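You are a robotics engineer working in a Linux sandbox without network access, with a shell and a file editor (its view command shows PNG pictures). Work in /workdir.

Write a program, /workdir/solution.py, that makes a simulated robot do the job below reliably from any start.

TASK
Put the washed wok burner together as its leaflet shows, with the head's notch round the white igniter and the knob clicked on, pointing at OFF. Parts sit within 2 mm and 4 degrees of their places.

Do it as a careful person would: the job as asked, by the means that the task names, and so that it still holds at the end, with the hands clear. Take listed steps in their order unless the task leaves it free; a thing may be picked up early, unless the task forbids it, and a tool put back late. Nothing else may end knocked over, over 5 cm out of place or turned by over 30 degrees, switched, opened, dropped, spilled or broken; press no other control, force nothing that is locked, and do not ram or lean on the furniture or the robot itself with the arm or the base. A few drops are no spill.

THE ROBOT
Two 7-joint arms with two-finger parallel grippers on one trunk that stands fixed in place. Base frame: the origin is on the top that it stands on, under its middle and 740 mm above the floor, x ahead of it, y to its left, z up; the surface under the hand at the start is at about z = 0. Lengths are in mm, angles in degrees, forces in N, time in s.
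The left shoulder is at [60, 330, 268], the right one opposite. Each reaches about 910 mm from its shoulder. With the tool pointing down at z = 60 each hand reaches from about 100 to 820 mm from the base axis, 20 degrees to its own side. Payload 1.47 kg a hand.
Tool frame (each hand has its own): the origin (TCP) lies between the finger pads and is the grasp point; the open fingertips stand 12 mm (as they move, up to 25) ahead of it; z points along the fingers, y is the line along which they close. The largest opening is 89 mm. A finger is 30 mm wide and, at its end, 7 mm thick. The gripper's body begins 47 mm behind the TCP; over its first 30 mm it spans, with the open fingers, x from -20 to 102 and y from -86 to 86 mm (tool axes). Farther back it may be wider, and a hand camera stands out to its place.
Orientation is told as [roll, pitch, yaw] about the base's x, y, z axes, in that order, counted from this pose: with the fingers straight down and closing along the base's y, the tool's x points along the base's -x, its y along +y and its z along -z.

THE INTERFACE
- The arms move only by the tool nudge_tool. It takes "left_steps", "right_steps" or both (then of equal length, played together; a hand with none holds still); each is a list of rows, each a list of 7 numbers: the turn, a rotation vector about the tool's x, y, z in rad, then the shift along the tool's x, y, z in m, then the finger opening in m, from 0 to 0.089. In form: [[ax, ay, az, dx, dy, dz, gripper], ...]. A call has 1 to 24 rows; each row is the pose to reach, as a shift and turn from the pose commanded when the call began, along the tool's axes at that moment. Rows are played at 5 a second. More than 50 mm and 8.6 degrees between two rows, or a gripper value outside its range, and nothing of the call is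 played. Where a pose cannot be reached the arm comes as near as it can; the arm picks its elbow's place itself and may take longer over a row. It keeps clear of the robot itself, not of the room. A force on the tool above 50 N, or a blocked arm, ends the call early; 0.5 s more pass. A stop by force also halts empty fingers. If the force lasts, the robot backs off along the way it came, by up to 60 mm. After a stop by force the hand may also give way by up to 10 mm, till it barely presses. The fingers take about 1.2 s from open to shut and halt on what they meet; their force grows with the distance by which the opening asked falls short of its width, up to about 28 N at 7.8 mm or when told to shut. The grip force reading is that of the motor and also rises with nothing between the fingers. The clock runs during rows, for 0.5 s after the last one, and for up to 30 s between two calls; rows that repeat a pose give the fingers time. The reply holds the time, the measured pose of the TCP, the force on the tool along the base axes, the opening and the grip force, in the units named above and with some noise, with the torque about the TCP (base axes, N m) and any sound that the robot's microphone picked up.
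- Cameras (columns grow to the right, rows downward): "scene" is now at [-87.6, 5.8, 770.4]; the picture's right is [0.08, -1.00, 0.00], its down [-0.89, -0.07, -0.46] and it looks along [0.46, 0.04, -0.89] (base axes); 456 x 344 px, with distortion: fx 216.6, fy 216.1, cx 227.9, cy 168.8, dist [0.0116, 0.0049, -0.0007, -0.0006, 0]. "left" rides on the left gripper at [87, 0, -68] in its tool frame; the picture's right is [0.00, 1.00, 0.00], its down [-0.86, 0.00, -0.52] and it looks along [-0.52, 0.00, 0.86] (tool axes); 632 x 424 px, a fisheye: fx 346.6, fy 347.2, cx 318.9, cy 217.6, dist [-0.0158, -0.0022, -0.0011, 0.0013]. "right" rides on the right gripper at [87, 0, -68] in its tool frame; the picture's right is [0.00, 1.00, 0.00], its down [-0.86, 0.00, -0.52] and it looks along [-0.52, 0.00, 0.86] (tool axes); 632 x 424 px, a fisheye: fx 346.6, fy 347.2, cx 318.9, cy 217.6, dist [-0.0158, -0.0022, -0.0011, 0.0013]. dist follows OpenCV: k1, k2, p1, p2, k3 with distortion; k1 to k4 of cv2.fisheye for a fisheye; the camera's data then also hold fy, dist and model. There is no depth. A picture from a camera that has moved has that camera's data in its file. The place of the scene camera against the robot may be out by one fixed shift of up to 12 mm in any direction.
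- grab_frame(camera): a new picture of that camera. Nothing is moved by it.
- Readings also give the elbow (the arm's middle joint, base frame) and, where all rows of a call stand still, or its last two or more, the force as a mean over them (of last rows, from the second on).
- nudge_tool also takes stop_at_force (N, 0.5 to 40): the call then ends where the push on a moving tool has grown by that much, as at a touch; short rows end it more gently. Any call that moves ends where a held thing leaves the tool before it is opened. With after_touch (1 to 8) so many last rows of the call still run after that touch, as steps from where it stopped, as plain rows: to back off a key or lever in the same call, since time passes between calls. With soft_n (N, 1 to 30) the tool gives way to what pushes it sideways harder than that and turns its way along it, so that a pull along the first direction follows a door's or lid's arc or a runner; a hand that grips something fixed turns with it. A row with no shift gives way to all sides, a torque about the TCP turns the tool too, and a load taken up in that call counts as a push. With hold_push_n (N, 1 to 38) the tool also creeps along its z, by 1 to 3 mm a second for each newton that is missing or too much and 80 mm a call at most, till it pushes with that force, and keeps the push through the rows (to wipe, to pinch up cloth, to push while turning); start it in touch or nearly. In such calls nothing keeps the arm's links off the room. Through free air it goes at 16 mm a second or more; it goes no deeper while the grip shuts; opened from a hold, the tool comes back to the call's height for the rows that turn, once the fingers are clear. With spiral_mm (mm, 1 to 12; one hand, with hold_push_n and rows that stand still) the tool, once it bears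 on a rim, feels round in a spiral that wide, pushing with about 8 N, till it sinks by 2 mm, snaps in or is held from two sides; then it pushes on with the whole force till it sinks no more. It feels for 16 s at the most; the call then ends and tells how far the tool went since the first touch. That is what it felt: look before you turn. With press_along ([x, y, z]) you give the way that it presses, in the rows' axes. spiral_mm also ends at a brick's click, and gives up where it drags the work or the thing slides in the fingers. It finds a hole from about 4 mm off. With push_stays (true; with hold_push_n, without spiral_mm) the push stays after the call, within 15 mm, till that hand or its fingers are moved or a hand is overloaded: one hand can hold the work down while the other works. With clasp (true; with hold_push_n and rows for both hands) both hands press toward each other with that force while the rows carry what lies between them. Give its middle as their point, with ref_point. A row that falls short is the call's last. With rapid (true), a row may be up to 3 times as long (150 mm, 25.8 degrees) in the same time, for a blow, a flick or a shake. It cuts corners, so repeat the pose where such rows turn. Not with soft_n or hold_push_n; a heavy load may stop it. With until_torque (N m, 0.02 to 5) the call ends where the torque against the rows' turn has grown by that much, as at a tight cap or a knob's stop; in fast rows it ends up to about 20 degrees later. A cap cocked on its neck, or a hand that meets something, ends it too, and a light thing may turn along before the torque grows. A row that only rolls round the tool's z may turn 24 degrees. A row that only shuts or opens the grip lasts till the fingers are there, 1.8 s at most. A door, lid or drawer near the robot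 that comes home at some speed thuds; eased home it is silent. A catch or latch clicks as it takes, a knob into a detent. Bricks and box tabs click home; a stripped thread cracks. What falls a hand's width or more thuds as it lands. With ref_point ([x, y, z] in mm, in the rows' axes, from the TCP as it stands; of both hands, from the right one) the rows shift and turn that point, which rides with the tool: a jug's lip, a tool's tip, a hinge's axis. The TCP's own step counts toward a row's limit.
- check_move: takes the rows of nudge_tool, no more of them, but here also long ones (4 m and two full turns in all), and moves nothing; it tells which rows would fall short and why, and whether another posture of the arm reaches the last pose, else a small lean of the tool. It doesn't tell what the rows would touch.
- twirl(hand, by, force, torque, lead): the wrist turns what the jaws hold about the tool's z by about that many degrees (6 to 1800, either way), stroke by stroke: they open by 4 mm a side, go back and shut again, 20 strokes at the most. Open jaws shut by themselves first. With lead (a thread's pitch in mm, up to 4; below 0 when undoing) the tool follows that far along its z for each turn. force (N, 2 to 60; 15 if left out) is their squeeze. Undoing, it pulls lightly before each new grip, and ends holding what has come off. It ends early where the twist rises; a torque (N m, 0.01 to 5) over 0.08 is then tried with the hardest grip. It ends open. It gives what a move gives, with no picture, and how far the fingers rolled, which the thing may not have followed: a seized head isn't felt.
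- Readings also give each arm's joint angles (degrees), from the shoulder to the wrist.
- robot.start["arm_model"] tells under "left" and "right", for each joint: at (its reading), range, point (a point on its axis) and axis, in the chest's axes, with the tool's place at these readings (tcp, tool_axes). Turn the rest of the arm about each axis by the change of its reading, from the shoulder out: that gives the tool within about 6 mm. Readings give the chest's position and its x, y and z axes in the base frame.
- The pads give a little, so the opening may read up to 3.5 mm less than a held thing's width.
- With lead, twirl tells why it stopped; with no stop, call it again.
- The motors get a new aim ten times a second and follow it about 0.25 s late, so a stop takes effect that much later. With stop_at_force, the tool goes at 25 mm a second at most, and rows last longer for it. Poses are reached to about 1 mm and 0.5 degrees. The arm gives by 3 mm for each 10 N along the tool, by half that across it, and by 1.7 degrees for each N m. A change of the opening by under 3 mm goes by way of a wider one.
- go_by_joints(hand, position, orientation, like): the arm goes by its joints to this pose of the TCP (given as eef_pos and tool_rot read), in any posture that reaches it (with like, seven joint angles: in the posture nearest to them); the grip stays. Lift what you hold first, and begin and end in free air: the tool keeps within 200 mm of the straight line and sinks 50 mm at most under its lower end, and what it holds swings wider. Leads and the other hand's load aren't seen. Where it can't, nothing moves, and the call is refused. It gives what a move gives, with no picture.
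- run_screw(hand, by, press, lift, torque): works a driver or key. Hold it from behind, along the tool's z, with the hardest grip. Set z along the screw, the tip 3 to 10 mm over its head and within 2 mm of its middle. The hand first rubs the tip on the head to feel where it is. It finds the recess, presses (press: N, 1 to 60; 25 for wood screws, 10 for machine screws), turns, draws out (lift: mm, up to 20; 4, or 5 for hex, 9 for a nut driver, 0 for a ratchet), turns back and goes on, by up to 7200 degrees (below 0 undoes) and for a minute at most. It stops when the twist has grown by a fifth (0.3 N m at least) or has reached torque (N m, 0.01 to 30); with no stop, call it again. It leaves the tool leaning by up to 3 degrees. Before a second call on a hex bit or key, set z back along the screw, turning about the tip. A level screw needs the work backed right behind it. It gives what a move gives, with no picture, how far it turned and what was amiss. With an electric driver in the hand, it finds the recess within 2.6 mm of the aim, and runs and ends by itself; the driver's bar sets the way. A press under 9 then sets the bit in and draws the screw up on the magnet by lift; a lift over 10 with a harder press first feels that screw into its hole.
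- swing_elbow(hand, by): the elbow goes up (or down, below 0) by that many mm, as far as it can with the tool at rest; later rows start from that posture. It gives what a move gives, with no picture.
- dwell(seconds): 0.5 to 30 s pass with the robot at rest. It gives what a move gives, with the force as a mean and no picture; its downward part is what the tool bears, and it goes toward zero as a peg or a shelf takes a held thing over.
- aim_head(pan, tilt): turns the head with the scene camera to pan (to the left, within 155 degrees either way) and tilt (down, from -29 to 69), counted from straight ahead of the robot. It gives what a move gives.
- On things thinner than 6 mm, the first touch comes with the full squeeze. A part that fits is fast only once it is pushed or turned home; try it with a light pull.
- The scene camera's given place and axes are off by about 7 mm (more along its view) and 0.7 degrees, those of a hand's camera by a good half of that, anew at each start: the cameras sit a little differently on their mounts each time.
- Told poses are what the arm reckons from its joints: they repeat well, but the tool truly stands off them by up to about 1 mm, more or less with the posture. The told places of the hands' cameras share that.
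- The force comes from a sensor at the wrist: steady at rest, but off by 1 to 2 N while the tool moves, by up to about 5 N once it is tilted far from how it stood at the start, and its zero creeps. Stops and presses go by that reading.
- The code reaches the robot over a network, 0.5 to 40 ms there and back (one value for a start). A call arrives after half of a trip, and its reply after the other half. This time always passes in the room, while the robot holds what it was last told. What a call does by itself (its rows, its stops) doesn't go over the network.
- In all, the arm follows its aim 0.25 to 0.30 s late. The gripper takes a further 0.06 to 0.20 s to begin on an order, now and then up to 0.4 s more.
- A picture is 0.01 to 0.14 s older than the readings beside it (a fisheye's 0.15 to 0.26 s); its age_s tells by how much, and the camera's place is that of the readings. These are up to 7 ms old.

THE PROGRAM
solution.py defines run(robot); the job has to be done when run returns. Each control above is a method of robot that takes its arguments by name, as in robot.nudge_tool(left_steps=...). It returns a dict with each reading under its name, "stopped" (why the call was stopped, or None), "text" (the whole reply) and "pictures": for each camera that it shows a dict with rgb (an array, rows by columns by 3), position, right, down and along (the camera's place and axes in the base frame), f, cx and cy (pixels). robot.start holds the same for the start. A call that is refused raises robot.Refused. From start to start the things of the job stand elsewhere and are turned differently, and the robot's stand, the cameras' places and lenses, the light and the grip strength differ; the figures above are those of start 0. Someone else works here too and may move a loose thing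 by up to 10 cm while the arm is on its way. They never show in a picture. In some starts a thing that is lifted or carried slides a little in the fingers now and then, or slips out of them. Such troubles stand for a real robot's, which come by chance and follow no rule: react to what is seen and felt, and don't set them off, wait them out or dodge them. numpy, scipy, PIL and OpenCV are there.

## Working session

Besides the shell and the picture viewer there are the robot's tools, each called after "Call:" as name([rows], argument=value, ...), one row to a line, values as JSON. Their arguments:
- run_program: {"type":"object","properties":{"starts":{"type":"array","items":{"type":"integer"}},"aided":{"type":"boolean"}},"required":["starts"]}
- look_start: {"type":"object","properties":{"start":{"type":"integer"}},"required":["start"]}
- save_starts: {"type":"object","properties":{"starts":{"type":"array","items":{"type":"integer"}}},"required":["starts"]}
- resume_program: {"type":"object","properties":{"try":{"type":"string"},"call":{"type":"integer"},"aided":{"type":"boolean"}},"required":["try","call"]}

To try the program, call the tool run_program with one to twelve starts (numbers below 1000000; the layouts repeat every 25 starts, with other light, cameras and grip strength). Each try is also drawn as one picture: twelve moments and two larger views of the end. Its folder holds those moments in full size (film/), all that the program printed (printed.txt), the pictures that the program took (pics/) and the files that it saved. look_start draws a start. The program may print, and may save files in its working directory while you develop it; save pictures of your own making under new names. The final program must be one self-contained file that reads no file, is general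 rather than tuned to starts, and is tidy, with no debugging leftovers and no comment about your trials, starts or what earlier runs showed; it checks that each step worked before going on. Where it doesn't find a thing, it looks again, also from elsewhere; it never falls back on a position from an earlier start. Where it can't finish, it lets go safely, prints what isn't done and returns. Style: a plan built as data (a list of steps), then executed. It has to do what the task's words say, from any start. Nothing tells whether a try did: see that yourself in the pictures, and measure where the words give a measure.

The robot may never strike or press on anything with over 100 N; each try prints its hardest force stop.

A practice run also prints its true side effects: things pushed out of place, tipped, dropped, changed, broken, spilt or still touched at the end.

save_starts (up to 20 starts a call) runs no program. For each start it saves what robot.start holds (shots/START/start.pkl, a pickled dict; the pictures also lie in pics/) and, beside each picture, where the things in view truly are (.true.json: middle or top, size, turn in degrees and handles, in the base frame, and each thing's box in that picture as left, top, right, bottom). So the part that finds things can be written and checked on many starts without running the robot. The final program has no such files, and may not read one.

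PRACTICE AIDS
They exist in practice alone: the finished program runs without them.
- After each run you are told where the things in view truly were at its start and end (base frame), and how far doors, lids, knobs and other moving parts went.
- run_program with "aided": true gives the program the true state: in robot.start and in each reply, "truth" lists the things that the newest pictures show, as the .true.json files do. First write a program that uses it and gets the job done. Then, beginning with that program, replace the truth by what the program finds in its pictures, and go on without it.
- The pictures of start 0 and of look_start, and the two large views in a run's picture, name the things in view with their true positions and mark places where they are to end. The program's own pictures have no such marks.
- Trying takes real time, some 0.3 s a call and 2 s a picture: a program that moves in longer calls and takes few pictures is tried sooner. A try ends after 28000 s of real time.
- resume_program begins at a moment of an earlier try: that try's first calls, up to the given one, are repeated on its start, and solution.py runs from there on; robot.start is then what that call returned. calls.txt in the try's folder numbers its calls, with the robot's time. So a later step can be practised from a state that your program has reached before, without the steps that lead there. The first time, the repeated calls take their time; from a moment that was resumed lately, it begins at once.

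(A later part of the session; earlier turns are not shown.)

```bash
cd /workdir; ls -la dev | head -60; cat dev/kin.py
```

```text
total 176
drwxr-xr-x 2 agent agent  4096 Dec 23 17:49 .
drwxr-xr-x 7 agent agent  4096 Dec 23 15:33 ..
-rw-r--r-- 1 agent agent  2577 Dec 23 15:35 base0.py
-rw-r--r-- 1 agent agent   285 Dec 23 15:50 build.py
-rw-r--r-- 1 agent agent  1533 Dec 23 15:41 camlib.py
-rw-r--r-- 1 agent agent  1744 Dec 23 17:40 col.py
-rw-r--r-- 1 agent agent   782 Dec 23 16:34 crop.py
-rw-r--r-- 1 agent agent  2054 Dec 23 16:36 devtools.py
-rw-r--r-- 1 agent agent  3910 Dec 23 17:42 finding.py
-rw-r--r-- 1 agent agent  1451 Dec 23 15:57 id2.py
-rw-r--r-- 1 agent agent   968 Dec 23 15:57 id3.py
-rw-r--r-- 1 agent agent  2407 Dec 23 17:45 id4.py
-rw-r--r-- 1 agent agent  1066 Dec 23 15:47 id_body.py
-rw-r--r-- 1 agent agent  3310 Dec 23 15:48 id_parts.py
-rw-r--r-- 1 agent agent  6582 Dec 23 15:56 ident.py
-rw-r--r-- 1 agent agent  5158 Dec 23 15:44 kin.py
-rw-r--r-- 1 agent agent   741 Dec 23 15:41 kin_test.py
-rw-r--r-- 1 agent agent   928 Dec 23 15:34 mont.py
-rw-r--r-- 1 agent agent 12864 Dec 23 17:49 motion.py
-rw-r--r-- 1 agent agent 10594 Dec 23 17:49 motion_old.py
-rw-r--r-- 1 agent agent  4598 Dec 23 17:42 parts.py
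-rw-r--r-- 1 agent agent  1931 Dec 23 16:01 reach.py
-rw-r--r-- 1 agent agent  7032 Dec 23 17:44 solids.py
-rw-r--r-- 1 agent agent  1547 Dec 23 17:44 t_cal.py
-rw-r--r-- 1 agent agent  1617 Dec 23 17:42 t_find.py
-rw-r--r-- 1 agent agent   396 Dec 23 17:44 t_like.py
-rw-r--r-- 1 agent agent 11890 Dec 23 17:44 vision.py
-rw-r--r-- 1 agent agent  1794 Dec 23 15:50 x3.py
-rw-r--r-- 1 agent agent  4635 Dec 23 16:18 x4.py
-rw-r--r-- 1 agent agent  5594 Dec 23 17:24 x5.py
-rw-r--r-- 1 agent agent  1278 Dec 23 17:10 x6.py
import numpy as np
import cv2
from scipy import ndimage
from scipy.spatial.transform import Rotation

# ---------------------------------------------------------------- poses

UP = np.array([0.0, 0.0, 1.0])
TOOL_DOWN = np.diag([-1.0, 1.0, -1.0])


def pose(rot=np.eye(3), pos=(0, 0, 0)):
    out = np.eye(4)
    out[:3, :3], out[:3, 3] = rot, pos
    return out


def shift(x=0.0, y=0.0, z=0.0):
    return pose(pos=(x, y, z))


def spin(axis, degrees):
    """Rotation matrices about one axis (0, 1, 2 for x, y, z), for any array of angles."""
    angle = np.radians(degrees)
    i, j = (axis + 1) % 3, (axis + 2) % 3
    out = np.zeros(np.shape(angle) + (3, 3))
    out[..., axis, axis] = 1
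    out[..., i, i] = out[..., j, j] = np.cos(angle)
    out[..., j, i], out[..., i, j] = np.sin(angle), -np.sin(angle)
    return out


def turn(axis, degrees):
    return pose(spin(axis, degrees))


def inverse(frame):
    return pose(frame[:3, :3].T, -frame[:3, :3].T @ frame[:3, 3])


def apply(frame, points):
    return np.asarray(points, float) @ frame[:3, :3].T + frame[:3, 3]


def from_twist(twist):
    return pose(Rotation.from_rotvec(twist[3:]).as_matrix(), twist[:3])


def to_twist(frame):
    return np.r_[frame[:3, 3], Rotation.from_matrix(frame[:3, :3]).as_rotvec()]


def unit(vectors):
    return vectors / (np.linalg.norm(vectors, axis=-1, keepdims=True) + 1e-12)


def wrap(degrees, period=360.0):
    return (degrees + period / 2) % period - period / 2


def yaw_of(frame):
    return np.degrees(np.arctan2(frame[1, 0] - frame[0, 1], frame[0, 0] + frame[1, 1]))


def tilt_of(frame):
    return np.degrees(np.arccos(np.clip(abs(frame[2, 2]), 0, 1)))


def distance(a, b):
    return np.linalg.norm(a[:3, 3] - b[:3, 3])


# ---------------------------------------------------------------- the arm's geometry

JOINT_AXES = (2, 1, 2, 1, 2, 1, 2)
LINKS = np.array([[0, 0, 0], [0, 0, 0], [52.5, 0, 293], [-77.5, 0, 342.5],
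                  [0, 0, 0], [-76, 0, 97], [0, 0, 149.8]])
FLANGE_TO_TOOL = np.diag([-1.0, -1.0, 1.0])
JOINT_SIGNS = {'left': np.array([-1, 1, -1, 1, -1, 1, -1]), 'right': np.ones(7)}
# Balls that enclose the links: link, x, y, z, radius.
LINK_BALLS = np.array(
    [[1, 0, y, z, 52] for y in (-40, 40) for z in (0, 70)] + [[2, 0, 0, z, 50] for z in (140, 210)]
    + [[3, x, y, z, 50] for y in (-45, 45) for x, z in ((0, 0), (-55, 30))]
    + [[3, -77.5, 0, z, 45] for z in (70, 120, 170, 220)]
    + [[4, 0, y, z, r] for y in (-42, 42) for z, r in ((0, 44), (-60, 30))]
    + [[5, -76, 0, z, 44] for z in (0, 45, 90)] + [[5, -35, 0, 0, 42]], float)


class Chain:
    """Forward and inverse kinematics of one arm."""

    def __init__(self, side, start):
        model = start['arm_model'][side]
        self.shoulder = np.add(model['point'][0], start['chest position'])
        self.low, self.high = np.array(model['range'], float).T
        self.signs = JOINT_SIGNS[side]

    def frames(self, joints):
        joints = np.atleast_2d(joints) * self.signs
        rot, pos, out = np.eye(3), np.tile(self.shoulder, (len(joints), 1)), []
        for i, axis in enumerate(JOINT_AXES):
            rot = rot @ spin(axis, joints[:, i])
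            out.append((rot, pos))
            pos = pos + rot @ LINKS[i]
        return out + [(rot @ FLANGE_TO_TOOL, pos)]

    def tool(self, joints):
        rot, pos = self.frames(joints)[-1]
        return pose(rot[0], pos[0])

    def balls(self, frames):
        return np.stack([frames[int(b[0])][0] @ b[1:4] + frames[int(b[0])][1] for b in LINK_BALLS], 1)

    def margin(self, joints):
        return np.minimum(joints - self.low, self.high - joints).min(-1)

    def postures(self, tool, step=5.0):
        """All postures that reach a tool pose, with the last joint swept in steps."""
        q7 = np.arange(self.low[6], self.high[6], step)
        r6 = tool[:3, :3] @ FLANGE_TO_TOOL @ spin(2, -q7)
        wrist = tool[:3, 3] - self.shoulder - r6 @ (LINKS[5] + LINKS[6])
        upper, fore = np.linalg.norm(LINKS[2:4], axis=1)
        bend = ((wrist ** 2).sum(1) - upper ** 2 - fore ** 2) / (2 * upper * fore)
        straight = np.degrees(np.arccos(unit(LINKS[2]) @ unit(LINKS[3])))
        q4 = straight + np.degrees(np.arccos(np.clip(bend, -1, 1)))
        v = spin(1, -q4) @ LINKS[2] + LINKS[3]
        u = np.einsum('nji,nj->ni', r6, wrist)
        sine = -u[:, 1] / v[:, 0]
        solvable = (abs(bend) < 0.985) & (abs(sine) < 1)
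        first = np.degrees(np.arcsin(np.clip(sine, -1, 1)))
        out = []
        for q5 in (first, 180 - first):
            q6 = np.degrees(np.arctan2(v[:, 0] * np.cos(np.radians(q5)), v[:, 2]) - np.arctan2(u[:, 0], u[:, 2]))
            r3 = r6 @ spin(1, -q6) @ spin(2, -q5) @ spin(1, -q4)
            for s in (1, -1):
                q1 = np.degrees(np.arctan2(s * r3[:, 1, 2], s * r3[:, 0, 2]))
                q2 = s * np.degrees(np.arccos(np.clip(r3[:, 2, 2], -1, 1)))
                q3 = np.degrees(np.arctan2(s * r3[:, 2, 1], -s * r3[:, 2, 0]))
                out.append(np.stack([q1, q2, q3, q4, wrap(q5), wrap(q6), q7], 1)[solvable] * self.signs)
        out = np.concatenate(out)
        return out[self.margin(out) > 2]
```

```bash
cd /workdir; cat dev/solids.py dev/vision.py
```

```text
from kin import *
# ---------------------------------------------------------------- solids

TABLE, STEEL, IRON, BRASS, RED, WHITE, HIDDEN = range(7)


class Solid:
    """An upright prism (outline: convex corners, anticlockwise) or drum (outline: a radius), less cuts right through it."""

    def __init__(self, outline, low, high, stuff=HIDDEN, frame=np.eye(4), cuts=()):
        self.low, self.high, self.stuff, self.frame, self.cuts = low, high, stuff, frame, cuts
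        self.back = inverse(frame)
        self.radius, self.corners = (outline, None) if np.isscalar(outline) else (None, np.array(outline, float))
        self.normals, self.offsets = np.array([UP, -UP]), np.array([high, -low], float)
        if self.corners is not None:
            sides = np.roll(self.corners, -1, 0) - self.corners
            normals = unit(np.c_[sides[:, 1], -sides[:, 0], np.zeros(len(sides))])
            self.normals = np.r_[self.normals, normals]
            self.offsets = np.r_[self.offsets, (normals[:, :2] * self.corners).sum(1)]

    def gap(self, points, first_face=0):
        """Distance of points from the solid, below zero inside."""
        p = apply(self.back, points)
        parts = p @ self.normals[first_face:].T - self.offsets[first_face:]
        if self.radius is not None:
            parts = np.concatenate([parts, np.hypot(p[..., :1], p[..., 1:2]) - self.radius], -1)
        out = np.minimum(parts.max(-1), 0) + np.linalg.norm(np.maximum(parts, 0), axis=-1)
        for cut in self.cuts:
            out = np.maximum(out, -cut.gap(p, 2))
        return out

    def span(self, origin, rays):
        """Where rays enter and leave the uncut solid, and whether they enter by its top."""
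        o, d = apply(self.back, origin), rays @ self.frame[:3, :3]
        slope = d @ self.normals.T + 1e-12
        t = (self.offsets - self.normals @ o) / slope
        entries = np.where(slope < 0, t, -np.inf)
        near, far = entries.max(1), np.where(slope > 0, t, np.inf).min(1)
        top = (self.normals @ self.frame[2, :3])[entries.argmax(1)] > 0.5
        if self.radius is not None:
            a, b = (d[:, :2] ** 2).sum(1) + 1e-12, d[:, :2] @ o[:2]
            square = b * b - a * (o[:2] @ o[:2] - self.radius ** 2)
            root = np.sqrt(np.maximum(square, 0))
            top &= near > (-b - root) / a
            near, far = np.maximum(near, (-b - root) / a), np.minimum(far, (-b + root) / a)
            far[square <= 0] = -np.inf
        return near, far, top

    def cast(self, origin, rays):
        near, far, top = self.span(origin, rays)
        cuts = [cut.span(apply(self.back, origin), rays @ self.frame[:3, :3]) for cut in self.cuts]
        for enter, leave, _ in cuts + cuts[:-1]:
            inside = (near >= enter - 1e-6) & (near < leave)
            near, top = np.where(inside, leave, near), top & ~inside
        return np.where((near < far - 1e-3) & (near > 0), near, np.inf), top

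    def edges(self, spacing):
        """Points along all edges, and the edges' directions there."""
        if self.radius is not None:
            count = max(16, int(2 * np.pi * self.radius / spacing))
            rot = spin(2, np.arange(count) * 360 / count)
            found = [(rot[:, :, 0] * self.radius + UP * z, rot[:, :, 1]) for z in (self.low, self.high)]
        else:
            rings = [np.c_[self.corners, np.full(len(self.corners), z)] for z in (self.low, self.high)]
            ends = [pair for ring in rings for pair in zip(ring, np.roll(ring, -1, 0))] + list(zip(*rings))
            found = [line(a, b, spacing) for a, b in ends]
        found += [cut.edges(spacing) for cut in self.cuts]
        points, directions = (np.concatenate(column) for column in zip(*found))
        return apply(self.frame, points), directions @ self.frame[:3, :3].T

    def contours(self, origin, spacing):
        """The lines where a drum's side turns away from the eye."""
        o = apply(self.back, origin)
        if self.radius is None or np.hypot(*o[:2]) <= self.radius:
            return []
        half = np.degrees(np.arccos(self.radius / np.hypot(*o[:2])))
        feet = spin(2, [half, -half]) @ unit(o * (1, 1, 0)) * self.radius
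        return [line(*apply(self.frame, [p + UP * self.low, p + UP * self.high]), spacing) for p in feet]


def line(a, b, spacing):
    count = max(1, int(np.linalg.norm(b - a) / spacing + 0.3))
    return a + np.outer((np.arange(count) + 0.5) / count, b - a), np.tile(unit(b - a), (count, 1))


def box(x0, x1, y0, y1, z0, z1, stuff=HIDDEN, frame=np.eye(4), cuts=()):
    return Solid([(x0, y0), (x1, y0), (x1, y1), (x0, y1)], z0, z1, stuff, frame, cuts)


def tube(inner, outer, low, high, stuff, cuts=()):
    return Solid(outer, low, high, stuff, cuts=[Solid(inner, low, high)] + [Solid(c, low, high) for c in cuts])


class Shape:
    """A rigid set of solids, with the edges that a camera can see on it."""

    def __init__(self, solids, spacing=2.0):
        self.solids, self.spacing = solids, spacing
        shown = [s.edges(spacing) for s in solids if s.stuff != HIDDEN]
        self.points = self.directions = np.zeros((0, 3))
        if shown:
            points, directions = (np.concatenate(column) for column in zip(*shown))
            self.real = self.creased(points, directions)
            self.points, self.directions = points[self.real], directions[self.real]

    def creased(self, points, directions):
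        """Which edge points are no mere seam between two flush solids of one stuff."""
        u = unit(np.cross(directions, (0.1, 0.2, 1.0)))
        v = np.cross(directions, u)
        angles = np.radians(np.arange(7, 360, 22.5))[:, None, None]
        ring = points + 0.25 * (np.cos(angles) * u + np.sin(angles) * v)
        stuff = np.zeros(ring.shape[:2], int)
        for solid in self.solids:
            stuff[solid.gap(ring) < 0] = solid.stuff
        filled = (stuff > 0).sum(0)
        mixed = stuff.max(0) != np.where(stuff > 0, stuff, 99).min(0)
        return (filled > 0) & (filled < 16) & ((abs(filled - 8) > 1) | mixed)

    def keep(self, chosen):
        self.points, self.directions = self.points[chosen], self.directions[chosen]

    def gap(self, points):
        return np.min([solid.gap(points) for solid in self.solids], 0)


class Thing:
    """A shape at a place."""

    def __init__(self, shape, frame):
        self.shape, self.frame = shape, frame

    def gap(self, points):
        return self.shape.gap(apply(inverse(self.frame), points))


def cast(things, origin, rays):
    """Depth, stuff and top-or-side of what each ray meets first."""
    depth, stuff, top = np.full(len(rays), np.inf), np.full(len(rays), TABLE), np.ones(len(rays), bool)
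    for thing in things:
        o, d = apply(inverse(thing.frame), origin), rays @ thing.frame[:3, :3]
        for solid in thing.shape.solids:
            t, upper = solid.cast(o, d)
            nearer = t < depth
            depth[nearer], stuff[nearer], top[nearer] = t[nearer], solid.stuff, upper[nearer]
    return depth, stuff, top
from solids import *
# ---------------------------------------------------------------- pictures

# Typical colour of each stuff, on a side face and on a top face.
COLOURS = np.log(10 + np.array([
    [[140, 110, 78], [140, 110, 78]], [[100, 97, 100], [170, 170, 185]], [[24, 23, 25], [44, 43, 47]],
    [[105, 66, 10], [165, 115, 25]], [[100, 25, 26], [130, 36, 40]], [[165, 155, 150], [205, 200, 200]],
    [[25, 25, 25], [25, 25, 25]]], float))
# Log colours to brightness, blueness and greenness; brightness counts least, as the light changes it most.
TINTS = np.array([[0.12, 0.2, 0.08], [-0.5, -0.5, 1.0], [-1.0, 1.0, 0.0]]).T


def ramp(values, none, full):
    return np.clip((values - none) / (full - none), 0, 1).astype(np.float32)


class View:
    """One picture, with its camera's lens and place."""

    def __init__(self, picture, mount=np.eye(4)):
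        u, _, v = np.linalg.svd(np.array([picture[k] for k in ('right', 'down', 'along')], float).T)
        self.told = pose(u @ v, picture['position'])
        self.frame = self.told @ mount
        self.focal = np.array([picture['f'], picture.get('fy', picture['f'])])
        self.centre = np.array([picture['cx'], picture['cy']])
        self.dist = np.array(picture.get('dist', np.zeros(5)), float)
        self.fisheye = picture.get('model') == 'fisheye'
        self.rgb = cv2.GaussianBlur(np.asarray(picture['rgb'], np.float32), (0, 0), 0.6)
        self.hand = []
        self.tints = np.log(10 + self.rgb) @ TINTS.astype(np.float32)
        self.gradients = np.stack(np.gradient(cv2.GaussianBlur(self.tints, (0, 0), 1.2), axis=(1, 0)), 2)

    def project(self, points):
        x, y, z = np.moveaxis(apply(inverse(self.frame), points), -1, 0)
        k = self.dist
        if self.fisheye:
            r = np.hypot(x, y) + 1e-9
            angle = np.arctan2(r, z)
            scale = angle * np.polyval([k[3], k[2], k[1], k[0], 1], angle ** 2) / r
        else:
            z = np.maximum(z, 1e-3)
            scale = np.polyval([k[4], k[1], k[0], 1], (x * x + y * y) / z ** 2) / z
        return np.stack([x * scale, y * scale], -1) * self.focal + self.centre

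    def shows(self, pixels, border=4):
        size = np.array(self.rgb.shape[1::-1])
        return ((pixels > border) & (pixels < size - 1 - border)).all(-1)

    def colours(self, pixels):
        pixels = pixels.astype(np.float32)
        return cv2.remap(self.rgb, pixels[..., 0], pixels[..., 1], cv2.INTER_CUBIC, borderMode=cv2.BORDER_REPLICATE)

    def likeness(self, stuff):
        """How much each pixel looks like a stuff, from 0 to 1."""
        bright, blue, green = np.moveaxis(self.tints * (2.5, 1, 1), -1, 0)
        if stuff == RED:
            return ramp(green, -0.35, -0.6)
        if stuff == BRASS:
            return ramp(blue - green, -0.2, -0.5)
        if stuff == TABLE:
            return ramp(blue + 0.5 * green, -0.22, -0.34) * ramp(green, -0.55, -0.45)
        if stuff == IRON:
            return ramp(blue + 0.5 * green, -0.5, -0.15) * ramp(bright, 4.75, 4.25)
        return ramp(blue + 0.5 * green, -0.45, 0.08) * ramp(bright, 4.0, 4.4)

    def from_above(self, stuff, xs, ys, height, scenery):
        """Maps of a level plane: how much it looks like a stuff, and where it is in sight."""
        points = np.stack(np.broadcast_arrays(xs[:, None], ys, height), -1)
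        pixels = self.project(points).astype(np.float32)
        sample = points[1::3, 1::3] - self.frame[:3, 3]
        depth = cast(scenery + self.hand, self.frame[:3, 3], unit(sample).reshape(-1, 3))[0].reshape(sample.shape[:2])
        free = np.float32(depth > np.linalg.norm(sample, axis=-1))
        seen = cv2.resize(free, pixels.shape[1::-1], interpolation=cv2.INTER_NEAREST) * self.shows(pixels, 1)
        return cv2.remap(self.likeness(stuff), pixels, None, cv2.INTER_LINEAR) * seen, seen

    def slopes(self, points):
        """Change of the pixel for a shift of each point."""
        here = self.project(points)
        return np.stack([self.project(points + 0.01 * axis) - here for axis in np.eye(3)], -1) / 0.01


class Edges:
    """The edge points of a thing that show in a view, with the change of colour expected across each."""

    def __init__(self, view, thing, scenery):
        self.view, self.thing = view, thing
        shape, eye = thing.shape, view.frame[:3, 3]
        local_eye = apply(inverse(thing.frame), eye)
        lines = [c for s in shape.solids if s.stuff != HIDDEN for c in s.contours(local_eye, shape.spacing)]
        local, directions = (np.concatenate(c) for c in zip((shape.points, shape.directions), *lines))
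        index = np.flatnonzero(view.shows(view.project(apply(thing.frame, local))))
        points, along = apply(thing.frame, local[index]), directions[index] @ thing.frame[:3, :3].T
        rays, reach = unit(points - eye), np.linalg.norm(points - eye, axis=1)
        across = np.cross(rays, along)
        aside = unit(across) * 1.3 / view.focal[0]
        depth, stuff, top = (c.reshape(3, -1) for c in cast(
            scenery + view.hand, eye, np.concatenate([rays, rays - aside, rays + aside])))
        expected = COLOURS[stuff, top.astype(int)] @ TINTS
        change = expected[2] - expected[1]
        keep = ((depth[0] > reach - 0.6) & (depth[1:].min(0) < reach + 8) & (depth[1:].min(0) > reach - 8)
                & (stuff != HIDDEN).all(0) & (np.linalg.norm(across, axis=1) > 0.3) & change.any(1))
        self.index = index[keep]
        self.local, self.directions = local[self.index], directions[self.index]
        self.across = unit(across[keep]) @ thing.frame[:3, :3]
        self.change = unit(change[keep])
        self.outline = (stuff[1] != stuff[2])[keep]

    def lay(self):
        """Pixels of the points, with the edges' tangents and normals in the picture."""
        frame = self.thing.frame
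        points = apply(frame, self.local)
        slopes = self.view.slopes(points)
        tangent = unit(np.einsum('nij,nj->ni', slopes, self.directions @ frame[:3, :3].T))
        normal = tangent[:, ::-1] * (1, -1)
        normal *= np.sign(np.einsum('ni,nij,nj->n', normal, slopes, self.across @ frame[:3, :3].T))[:, None]
        return self.view.project(points), tangent, normal

    def support(self, shifts):
        """How well the picture bears the edges out after each of these shifts of the thing."""
        every = slice(None, None, 1 + len(self.local) // 250)
        points, normal = apply(self.thing.frame, self.local[every]), self.lay()[2][every]
        pixels = self.view.project(points + shifts[:, None])
        seen = self.view.shows(pixels, 1)
        column, row = np.moveaxis(np.rint(pixels).astype(int) * seen[..., None], -1, 0)
        change = np.einsum('hnac,nac->hn', self.view.gradients[row, column], normal[:, :, None] * self.change[every, None])
        weight = np.where(self.outline[every], 1, 0.4)
        return (seen * change / (abs(change) + 0.03)) @ weight / weight.sum()

    def match(self, reach):
        """Finds for each point the likeliest picture edge within reach pixels across it."""
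        view = self.view
        pixels, tangent, normal = self.lay()
        steps = np.arange(-np.ceil(reach) - 2, np.ceil(reach) + 2.1, 0.5)
        track = pixels[:, None] + steps[:, None] * normal[:, None]
        profile = np.mean([view.colours(track + k * tangent[:, None]) for k in (-1.2, 0, 1.2)], 0)
        rise = np.linalg.norm(profile[:, 4:-2] - profile[:, 2:-4], axis=2)
        tints = np.log(10 + np.maximum(profile, 0)) @ TINTS
        fitting = np.einsum('nsc,nc->ns', tints[:, 7:-1] - tints[:, 1:-7], self.change)
        before, peak, after = rise[:, :-2], rise[:, 1:-1], rise[:, 2:]
        strength = np.clip(fitting, 0, None) * ((peak >= before) & (peak > after) & (peak > 2.5))
        strength = strength / (strength + 0.15) * peak / (peak + 8)
        best = (strength * np.exp(-(steps[4:-4] / reach) ** 2)).argmax(1)
        pick = (np.arange(len(best)), best)
        nudge = (before[pick] - after[pick]) / np.minimum(before[pick] - 2 * peak[pick] + after[pick], -1e-6)
        self.normal = normal
        self.found = pixels + (steps[4:-4][best] + 0.25 * np.clip(nudge, -1, 1))[:, None] * normal
        self.strength = strength[pick] * view.shows(self.found, 2)
        self.brighter = np.sign((profile[:, 7:-1] - profile[:, 1:-7]).sum(2)[pick])

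    def misses(self):
        pixels = self.view.project(apply(self.thing.frame, self.local))
        return ((self.found - pixels) * self.normal).sum(1)

    def rows(self, frame):
        """Change of each point's place across its edge for a twist about a frame's own axes."""
        points = apply(self.thing.frame, self.local)
        push = np.einsum('ni,nij->nj', self.normal, self.view.slopes(points)) @ frame[:3, :3]
        return np.c_[push, np.cross(apply(inverse(frame), points), push)]

    def tally(self):
        """The weight of the points that the picture bears out, and of all points."""
        weight = np.where(self.outline, 1, 0.3)
        return np.array([weight @ ((self.strength > 0.08) * np.exp(-(self.misses() / 1.2) ** 2)), weight.sum()])


def doubt(mm, degrees):
    """How far a pose may be out: shifts along its three axes, then turns about them."""
    return np.r_[np.broadcast_to(mm, 3), np.radians(np.broadcast_to(degrees, 3))]


COARSE, FINE = (9, 7, 5, 4, 3, 2, 1.5, 1.5), (4, 3, 2, 1.5, 1.5)
STEADY = doubt(0.3, 0.08)


def fit(views, groups, scenery=(), reaches=FINE, shake=STEADY, mount=doubt(1e-3, 1e-3)):
    """Moves things till their edges lie on those of the pictures.

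    Each group is a list of things that move as one, with its doubt. Each camera may be out by its own shake, and
    all of them by one error of the mount. Gives that error, and for each thing the share of it borne out in each view.
    """
    sigma = np.concatenate([d for _, d in groups] + [shake] * len(views) + [mount])
    state = np.zeros((len(sigma) // 6, 6))
    everything = [thing for things, _ in groups for thing in things]
    firsts = {thing: thing.frame for thing in everything}
    cameras = [view.frame for view in views]
    for count, reach in enumerate(reaches):
        if count % 3 == 0:
            found = [(g, v, Edges(view, thing, everything + list(scenery)))
                     for g, (things, _) in enumerate(groups) for thing in things for v, view in enumerate(views)]
            found = [entry for entry in found if len(entry[2].local)]
        normal, right = np.diag(sigma ** -2.0), -state.ravel() / sigma ** 2
        for g, v, edges in found:
            edges.match(reach)
            misses = edges.misses()
            weight = edges.strength * np.where(edges.outline, 1, 0.1 if reach > 3 else 0.5)
            weight = weight / (1 + (misses / (0.35 * reach)) ** 2) ** 2 / (0.5 * reach) ** 2
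            rows = np.zeros((len(misses),) + state.shape)
            rows[:, g] = edges.rows(groups[g][0][0].frame)
            rows[:, len(groups) + v] = rows[:, -1] = -edges.rows(edges.view.frame)
            rows = rows.reshape(len(misses), -1)
            normal, right = normal + rows.T @ (rows * weight[:, None]), right + rows.T @ (weight * misses)
        state += np.linalg.solve(normal, right).reshape(state.shape)
        for (things, _), twist in zip(groups, state):
            motion = firsts[things[0]] @ from_twist(twist) @ inverse(firsts[things[0]])
            for thing in things:
                thing.frame = motion @ firsts[thing]
        for view, camera, twist in zip(views, cameras, state[len(groups):]):
            view.frame = camera @ from_twist(state[-1] + twist)
    shares = {thing: np.zeros(len(views)) for thing in everything}
    for _, v, edges in found:
        borne, total = edges.tally()
        shares[edges.thing][v] = borne / (total + 10)
    for view, camera in zip(views, cameras):
        view.frame = camera
    return from_twist(state[-1]), shares
```

```bash
cd /workdir; cat dev/motion.py
```

```text
from vision import *
# ---------------------------------------------------------------- moving

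OPEN = 89.0
CLUTTER_HEIGHT = 64.0
CAMERA = pose(np.array([[0, 1, 0], [-0.8563, 0, -0.5165], [-0.5165, 0, 0.8563]]).T, (87, 0, -68))


class Trouble(Exception):
    """A step did not work out."""


def finger_reach(width):
    """How far the fingertips stand ahead of the TCP at this opening."""
    return np.sqrt(55.0 ** 2 - (width / 2 - 9) ** 2) - 30.0


def hand_balls(width):
    """Balls that enclose the gripper, in the tool frame: x, y, z, radius."""
    tip, half = finger_reach(width), width / 2
    fingers = [(x, side * (half + r), tip - back, r) for side in (-1, 1) for x in (-11.5, 0, 11.5)
               for back, r in ((3.5, 3.5), (11, 4), (21, 5), (33, 6))]
    knuckles = [(0, side * (half + out), tip - back, 17) for side in (-1, 1) for out, back in ((15, 52), (26, 66))]
    palm = [(0, y, z, 40) for y in (-25, 25) for z in (-88, -125)] + [(82, 0, -72, 26), (50, 0, -84, 30)]
    return np.array(fingers + knuckles + palm, float)


def hand_gap(things, tool, widths):
    """The least distance of the gripper, at any of these openings, from the table and from some things."""
    corners = [(x, side * (width / 2 + out), finger_reach(width), 0) for width in widths
               for x in (-15, -7.5, 0, 7.5, 15) for side in (-1, 1) for out in (0, 3.5, 7)]
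    balls = np.concatenate([corners] + [hand_balls(width) for width in widths])
    centres = apply(tool, balls[:, :3])
    near = [thing.gap(centres) for thing in things if distance(thing.frame, tool) < 280]
    return (np.min([centres[:, 2]] + near, 0) - balls[:, 3]).min()


def hand_shape(width):
    """What the fingers hide from the hand's camera."""
    tip, half = finger_reach(width), width / 2
    return Shape([box(-x, x, half - inner, half + outer, tip - back, tip - front, HIDDEN, turn(2, angle))
                  for angle in (0, 180) for x, inner, outer, back, front in ((16.5, 1.5, 10, 40, -1.5), (20, 1.5, 42, 90, 36))])


def gap_to_rod(points, a, b, radius):
    a, way = np.asarray(a, float), np.subtract(b, a)
    share = np.clip((points - a) @ way / (way @ way), 0, 1)
    return np.linalg.norm(points - a - share[..., None] * way, axis=-1) - radius


def camera_at(target, yaw, slant, reach, raised=8.0):
    """The tool pose whose camera sees a target from this far, slanting by so much from straight above."""
    rot = spin(2, yaw) @ spin(1, 31 - raised - slant) @ TOOL_DOWN
    sight = spin(2, yaw) @ spin(1, -slant) @ -UP
    return pose(rot, np.asarray(target) - reach * sight - rot @ CAMERA[:3, 3])


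class Room:
    """What the arms have to keep clear of: the walls, whatever lies on the table, and what stands taller."""

    def __init__(self):
        self.left_wall, self.back_wall = 510.0, 720.0
        self.tall = {}

    def gap(self, points, low):
        """Distance of points from the room; with low, from the bare table instead of what may lie on it."""
        walls = np.minimum(self.left_wall - points[..., 1], self.back_wall - points[..., 0])
        return np.min([points[..., 2] - ~low * CLUTTER_HEIGHT, walls] + [t.gap(points) for t in self.tall.values()], 0)


class Hand:
    """One arm with its gripper and camera."""

    def __init__(self, rig, side):
        self.rig, self.side = rig, side
        self.chain = Chain(side, rig.robot.start)
        self.mount = np.eye(4)          # the camera's error of place
        self.aim = self.tool            # the pose last commanded
        self.order = OPEN
        self.load = np.zeros((0, 4))    # balls round what it holds
        self.parked = False

    def reading(self, name):
        return np.array(self.rig.reply[f'{self.side}_{name}'], float)

    @property
    def tool(self):
        rot = Rotation.from_euler('xyz', self.reading('tool_rot'), degrees=True).as_matrix()
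        return pose(rot @ TOOL_DOWN, self.reading('eef_pos'))

    @property
    def joints(self):
        return self.reading('joint angles')

    @property
    def width(self):
        return float(self.reading('grip_width'))

    @property
    def other(self):
        return self.rig.hands['left' if self.side == 'right' else 'right']

    def bearing(self, point):
        """The tool's yaw at which the last joint is in the middle of its range over a point."""
        x, y = np.asarray(point)[:2] - self.chain.shoulder[:2]
        return 180 + np.degrees(np.arctan2(y, x))

    def balls(self, joints, width=None):
        """Centres and radii of the balls round the arm, the gripper and its load."""
        frames = self.chain.frames(joints)
        own = np.r_[hand_balls(self.width if width is None else width), self.load]
        rot, pos = frames[-1]
        ends = np.einsum('nij,bj->nbi', rot, own[:, :3]) + pos[:, None]
        return np.concatenate([self.chain.balls(frames), ends], 1), np.r_[LINK_BALLS[:, 4], own[:, 3]]

    def clearance(self, joints, width=None, working=False, other_arm=False):
        """For each posture, its least distance from the room and the robot; a working hand may be among the things."""
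        centres, radii = self.balls(joints, width)
        links = np.r_[LINK_BALLS[:, 0], np.full(len(radii) - len(LINK_BALLS), 7)]
        gaps = self.rig.room.gap(centres, working & (links == 7))
        if working:
            gaps[:, links == 7] = self.rig.room.left_wall - centres[:, links == 7, 1] + 6
        gaps = np.minimum(gaps, gap_to_rod(centres, (10, 0, 0), (-40, 0, 700), 35))
        for hand in self.rig.hands.values():
            column = gap_to_rod(centres, hand.chain.shoulder * (1, 1, 0), hand.chain.shoulder, 45)
            gaps = np.minimum(gaps, np.where((links > 3) | (hand is not self), column, np.inf))
        inner, outer = links < 3, links > 3
        folded = np.linalg.norm(centres[:, outer, None] - centres[:, None, inner], axis=-1) - radii[inner]
        gaps[:, outer] = np.minimum(gaps[:, outer], folded.min(-1) - 5)
        if other_arm:
            places, sizes = self.other.balls(self.other.joints)
            apart = np.linalg.norm(centres[:, :, None] - places[0, sizes > 10], axis=-1) - sizes[sizes > 10]
            gaps = np.minimum(gaps, apart.min(-1) - 10)
        return (gaps - radii).min(1)

    def best_posture(self, tool, width=None, working=False, need=12.0):
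        """The most relaxed clear posture for a tool pose and its strain, or None and infinity."""
        found = self.chain.postures(tool, 4.0)
        found = found[(abs(found[:, [0, 2, 4, 6]]) < (135, 110, 100, 164)).all(1)]
        strain = ((found[:, [2, 4]] / 45) ** 2).sum(1) + (found[:, 6] / 150) ** 4
        strain += (np.maximum(0, 14 - self.chain.margin(found)) / 7) ** 2 + (np.maximum(0, 22 - abs(found[:, 5])) / 10) ** 2
        found, strain = found[np.argsort(strain)[:12]], np.sort(strain)[:12]
        if not len(found):
            return None, np.inf
        clear = self.clearance(found, width, working)
        strain = np.where(clear > need, strain + (np.maximum(0, 35 - clear) / 20) ** 2, np.inf)
        return (found[strain.argmin()], strain.min()) if np.isfinite(strain.min()) else (None, np.inf)

    def passable(self, a, b, lean):
        """Whether the straight way between two postures keeps clear and leans the tool no more than allowed."""
        share = np.linspace(0, 1, int(abs(b - a).max() / 3) + 3)[:, None]
        way = a + share * (b - a)
        if -self.chain.frames(way)[-1][0][:, 2, 2].max() < np.cos(np.radians(lean)):
            return False
        clear = self.clearance(way, other_arm=True)
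        return bool((clear >= np.minimum(15, np.interp(share[:, 0], (0, 1), clear[[0, -1]]) - 5)).all())

    def route(self, goal, direct):
        """Postures that lead to a goal through free air."""
        start, rng = self.joints, np.random.default_rng(self.rig.calls)
        ends = [self.chain.tool(start), self.chain.tool(goal)]
        lean = max(tilt_of(ends[0]), tilt_of(ends[1])) + (15 if len(self.load) else 35)
        if direct and self.passable(start, goal, lean):
            return [goal]
        first, last = [], []
        for tries in range(240):
            share, scatter = rng.random(), 12 + tries / 2
            tool = self.chain.tool(start + share * (goal - start))
            place = (ends[0] + share * (ends[1] - ends[0]))[:3, 3] + scatter * (rng.normal(0, 1, 3) + UP)
            stop, _ = self.best_posture(pose(spin(2, yaw_of(tool @ pose(TOOL_DOWN))) @ TOOL_DOWN, place), need=20)
            if stop is not None:
                joins = self.passable(start, stop, lean), self.passable(stop, goal, lean)
                if all(joins):
                    return [stop, goal]
                first, last = first + [stop] * joins[0], last + [stop] * joins[1]
        for a in first[:12]:
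            for b in last[:12]:
                if self.passable(a, b, lean):
                    return [a, b, goal]
        raise Trouble(f'there is no free way for the {self.side} arm')

    def follow(self, route):
        """Goes through some postures in short legs; tells whether the robot took them all."""
        for stop in route:
            start = self.joints
            legs = int(np.ceil(abs((stop - start) * (1, 1, 1, 1, 1, 1, 0.4)).max() / 55))
            for leg in range(1, legs + 1):
                joints = start + (stop - start) * leg / legs
                tool = self.chain.tool(joints)
                angles = Rotation.from_matrix(tool[:3, :3] @ TOOL_DOWN).as_euler('xyz', degrees=True)
                try:
                    stopped = self.rig.call('go_by_joints', hand=self.side, position=tool[:3, 3].tolist(),
                                            orientation=angles.tolist(), like=joints.tolist())
                except self.rig.robot.Refused:
                    return False
                self.aim, self.parked = self.tool if stopped else tool, False
                if stopped:
                    raise Trouble(f'the {self.side} arm stopped on its way: {stopped}')
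        return True

    def travel(self, goal):
        """Goes to a posture through free air."""
        if goal is None:
            raise Trouble(f'the {self.side} arm does not reach')
        if not any(self.follow(self.route(goal, direct)) for direct in (True, False, False)):
            raise Trouble(f'the {self.side} arm finds no way')

    def park(self):
        """Goes up and out of the other arm's way."""
        if not self.parked:
            self.travel(self.best_posture(pose(spin(2, 180) @ TOOL_DOWN, self.chain.shoulder + (270, 0, 200)))[0])
            self.parked = True

    def play(self, twists, **options):
        rows = [[*map(float, t[3:]), *map(float, t[:3] / 1000), self.order / 1000] for t in twists]
        try:
            return self.rig.call('nudge_tool', **{f'{self.side}_steps': rows}, **options)
        except self.rig.robot.Refused as refusal:
            raise Trouble(f'a move was refused: {refusal}') from None

    def move(self, target, step=20.0, **options):
        """Goes straight to a tool pose; gives the reason if it was stopped."""
        twist = to_twist(inverse(self.aim) @ target)
        count = int(np.clip(np.ceil(max(np.linalg.norm(twist[:3]) / step, np.degrees(np.linalg.norm(twist[3:])) / 4)), 1, 24))
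        stopped = self.play([twist * k / count for k in range(1, count + 1)], **options)
        gone = apply(inverse(self.aim), self.tool[:3, 3]) @ twist[:3] / (twist[:3] @ twist[:3] + 1e-6)
        self.aim = self.aim @ from_twist(twist * (np.clip(gone, 0, 1) if stopped else 1))
        if distance(self.aim, self.tool) > 12:
            self.aim = self.tool
        return stopped

    def rise(self, height):
        """Goes straight up till the fingertips and the load are at least this high."""
        lowest = min(apply(self.tool, b[:3])[2] - b[3] for b in np.r_[hand_balls(self.width), self.load])
        if lowest < height:
            self.move(shift(z=height - lowest) @ self.aim, step=12)

    def grip(self, width):
        self.order = float(np.clip(width, 0, OPEN))
        self.play([np.zeros(6)] * 2)

    def look(self):
        self.rig.call('dwell', seconds=0.5)
        view = View(self.rig.robot.grab_frame(camera=self.side)['pictures'][self.side], self.mount)
        view.hand = [Thing(hand_shape(self.width), self.tool)]
        return view


class Rig:
    """The robot, its latest readings and what is known of the room."""

    def __init__(self, robot):
        self.robot, self.reply, self.calls, self.room = robot, robot.start, 0, Room()
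        self.hands = {side: Hand(self, side) for side in ('left', 'right')}

    def call(self, control, **arguments):
        """Works a control and keeps its readings; gives the reason if it was stopped."""
        self.calls += 1
        self.reply = getattr(self.robot, control)(**arguments)
        return self.reply['stopped']
```

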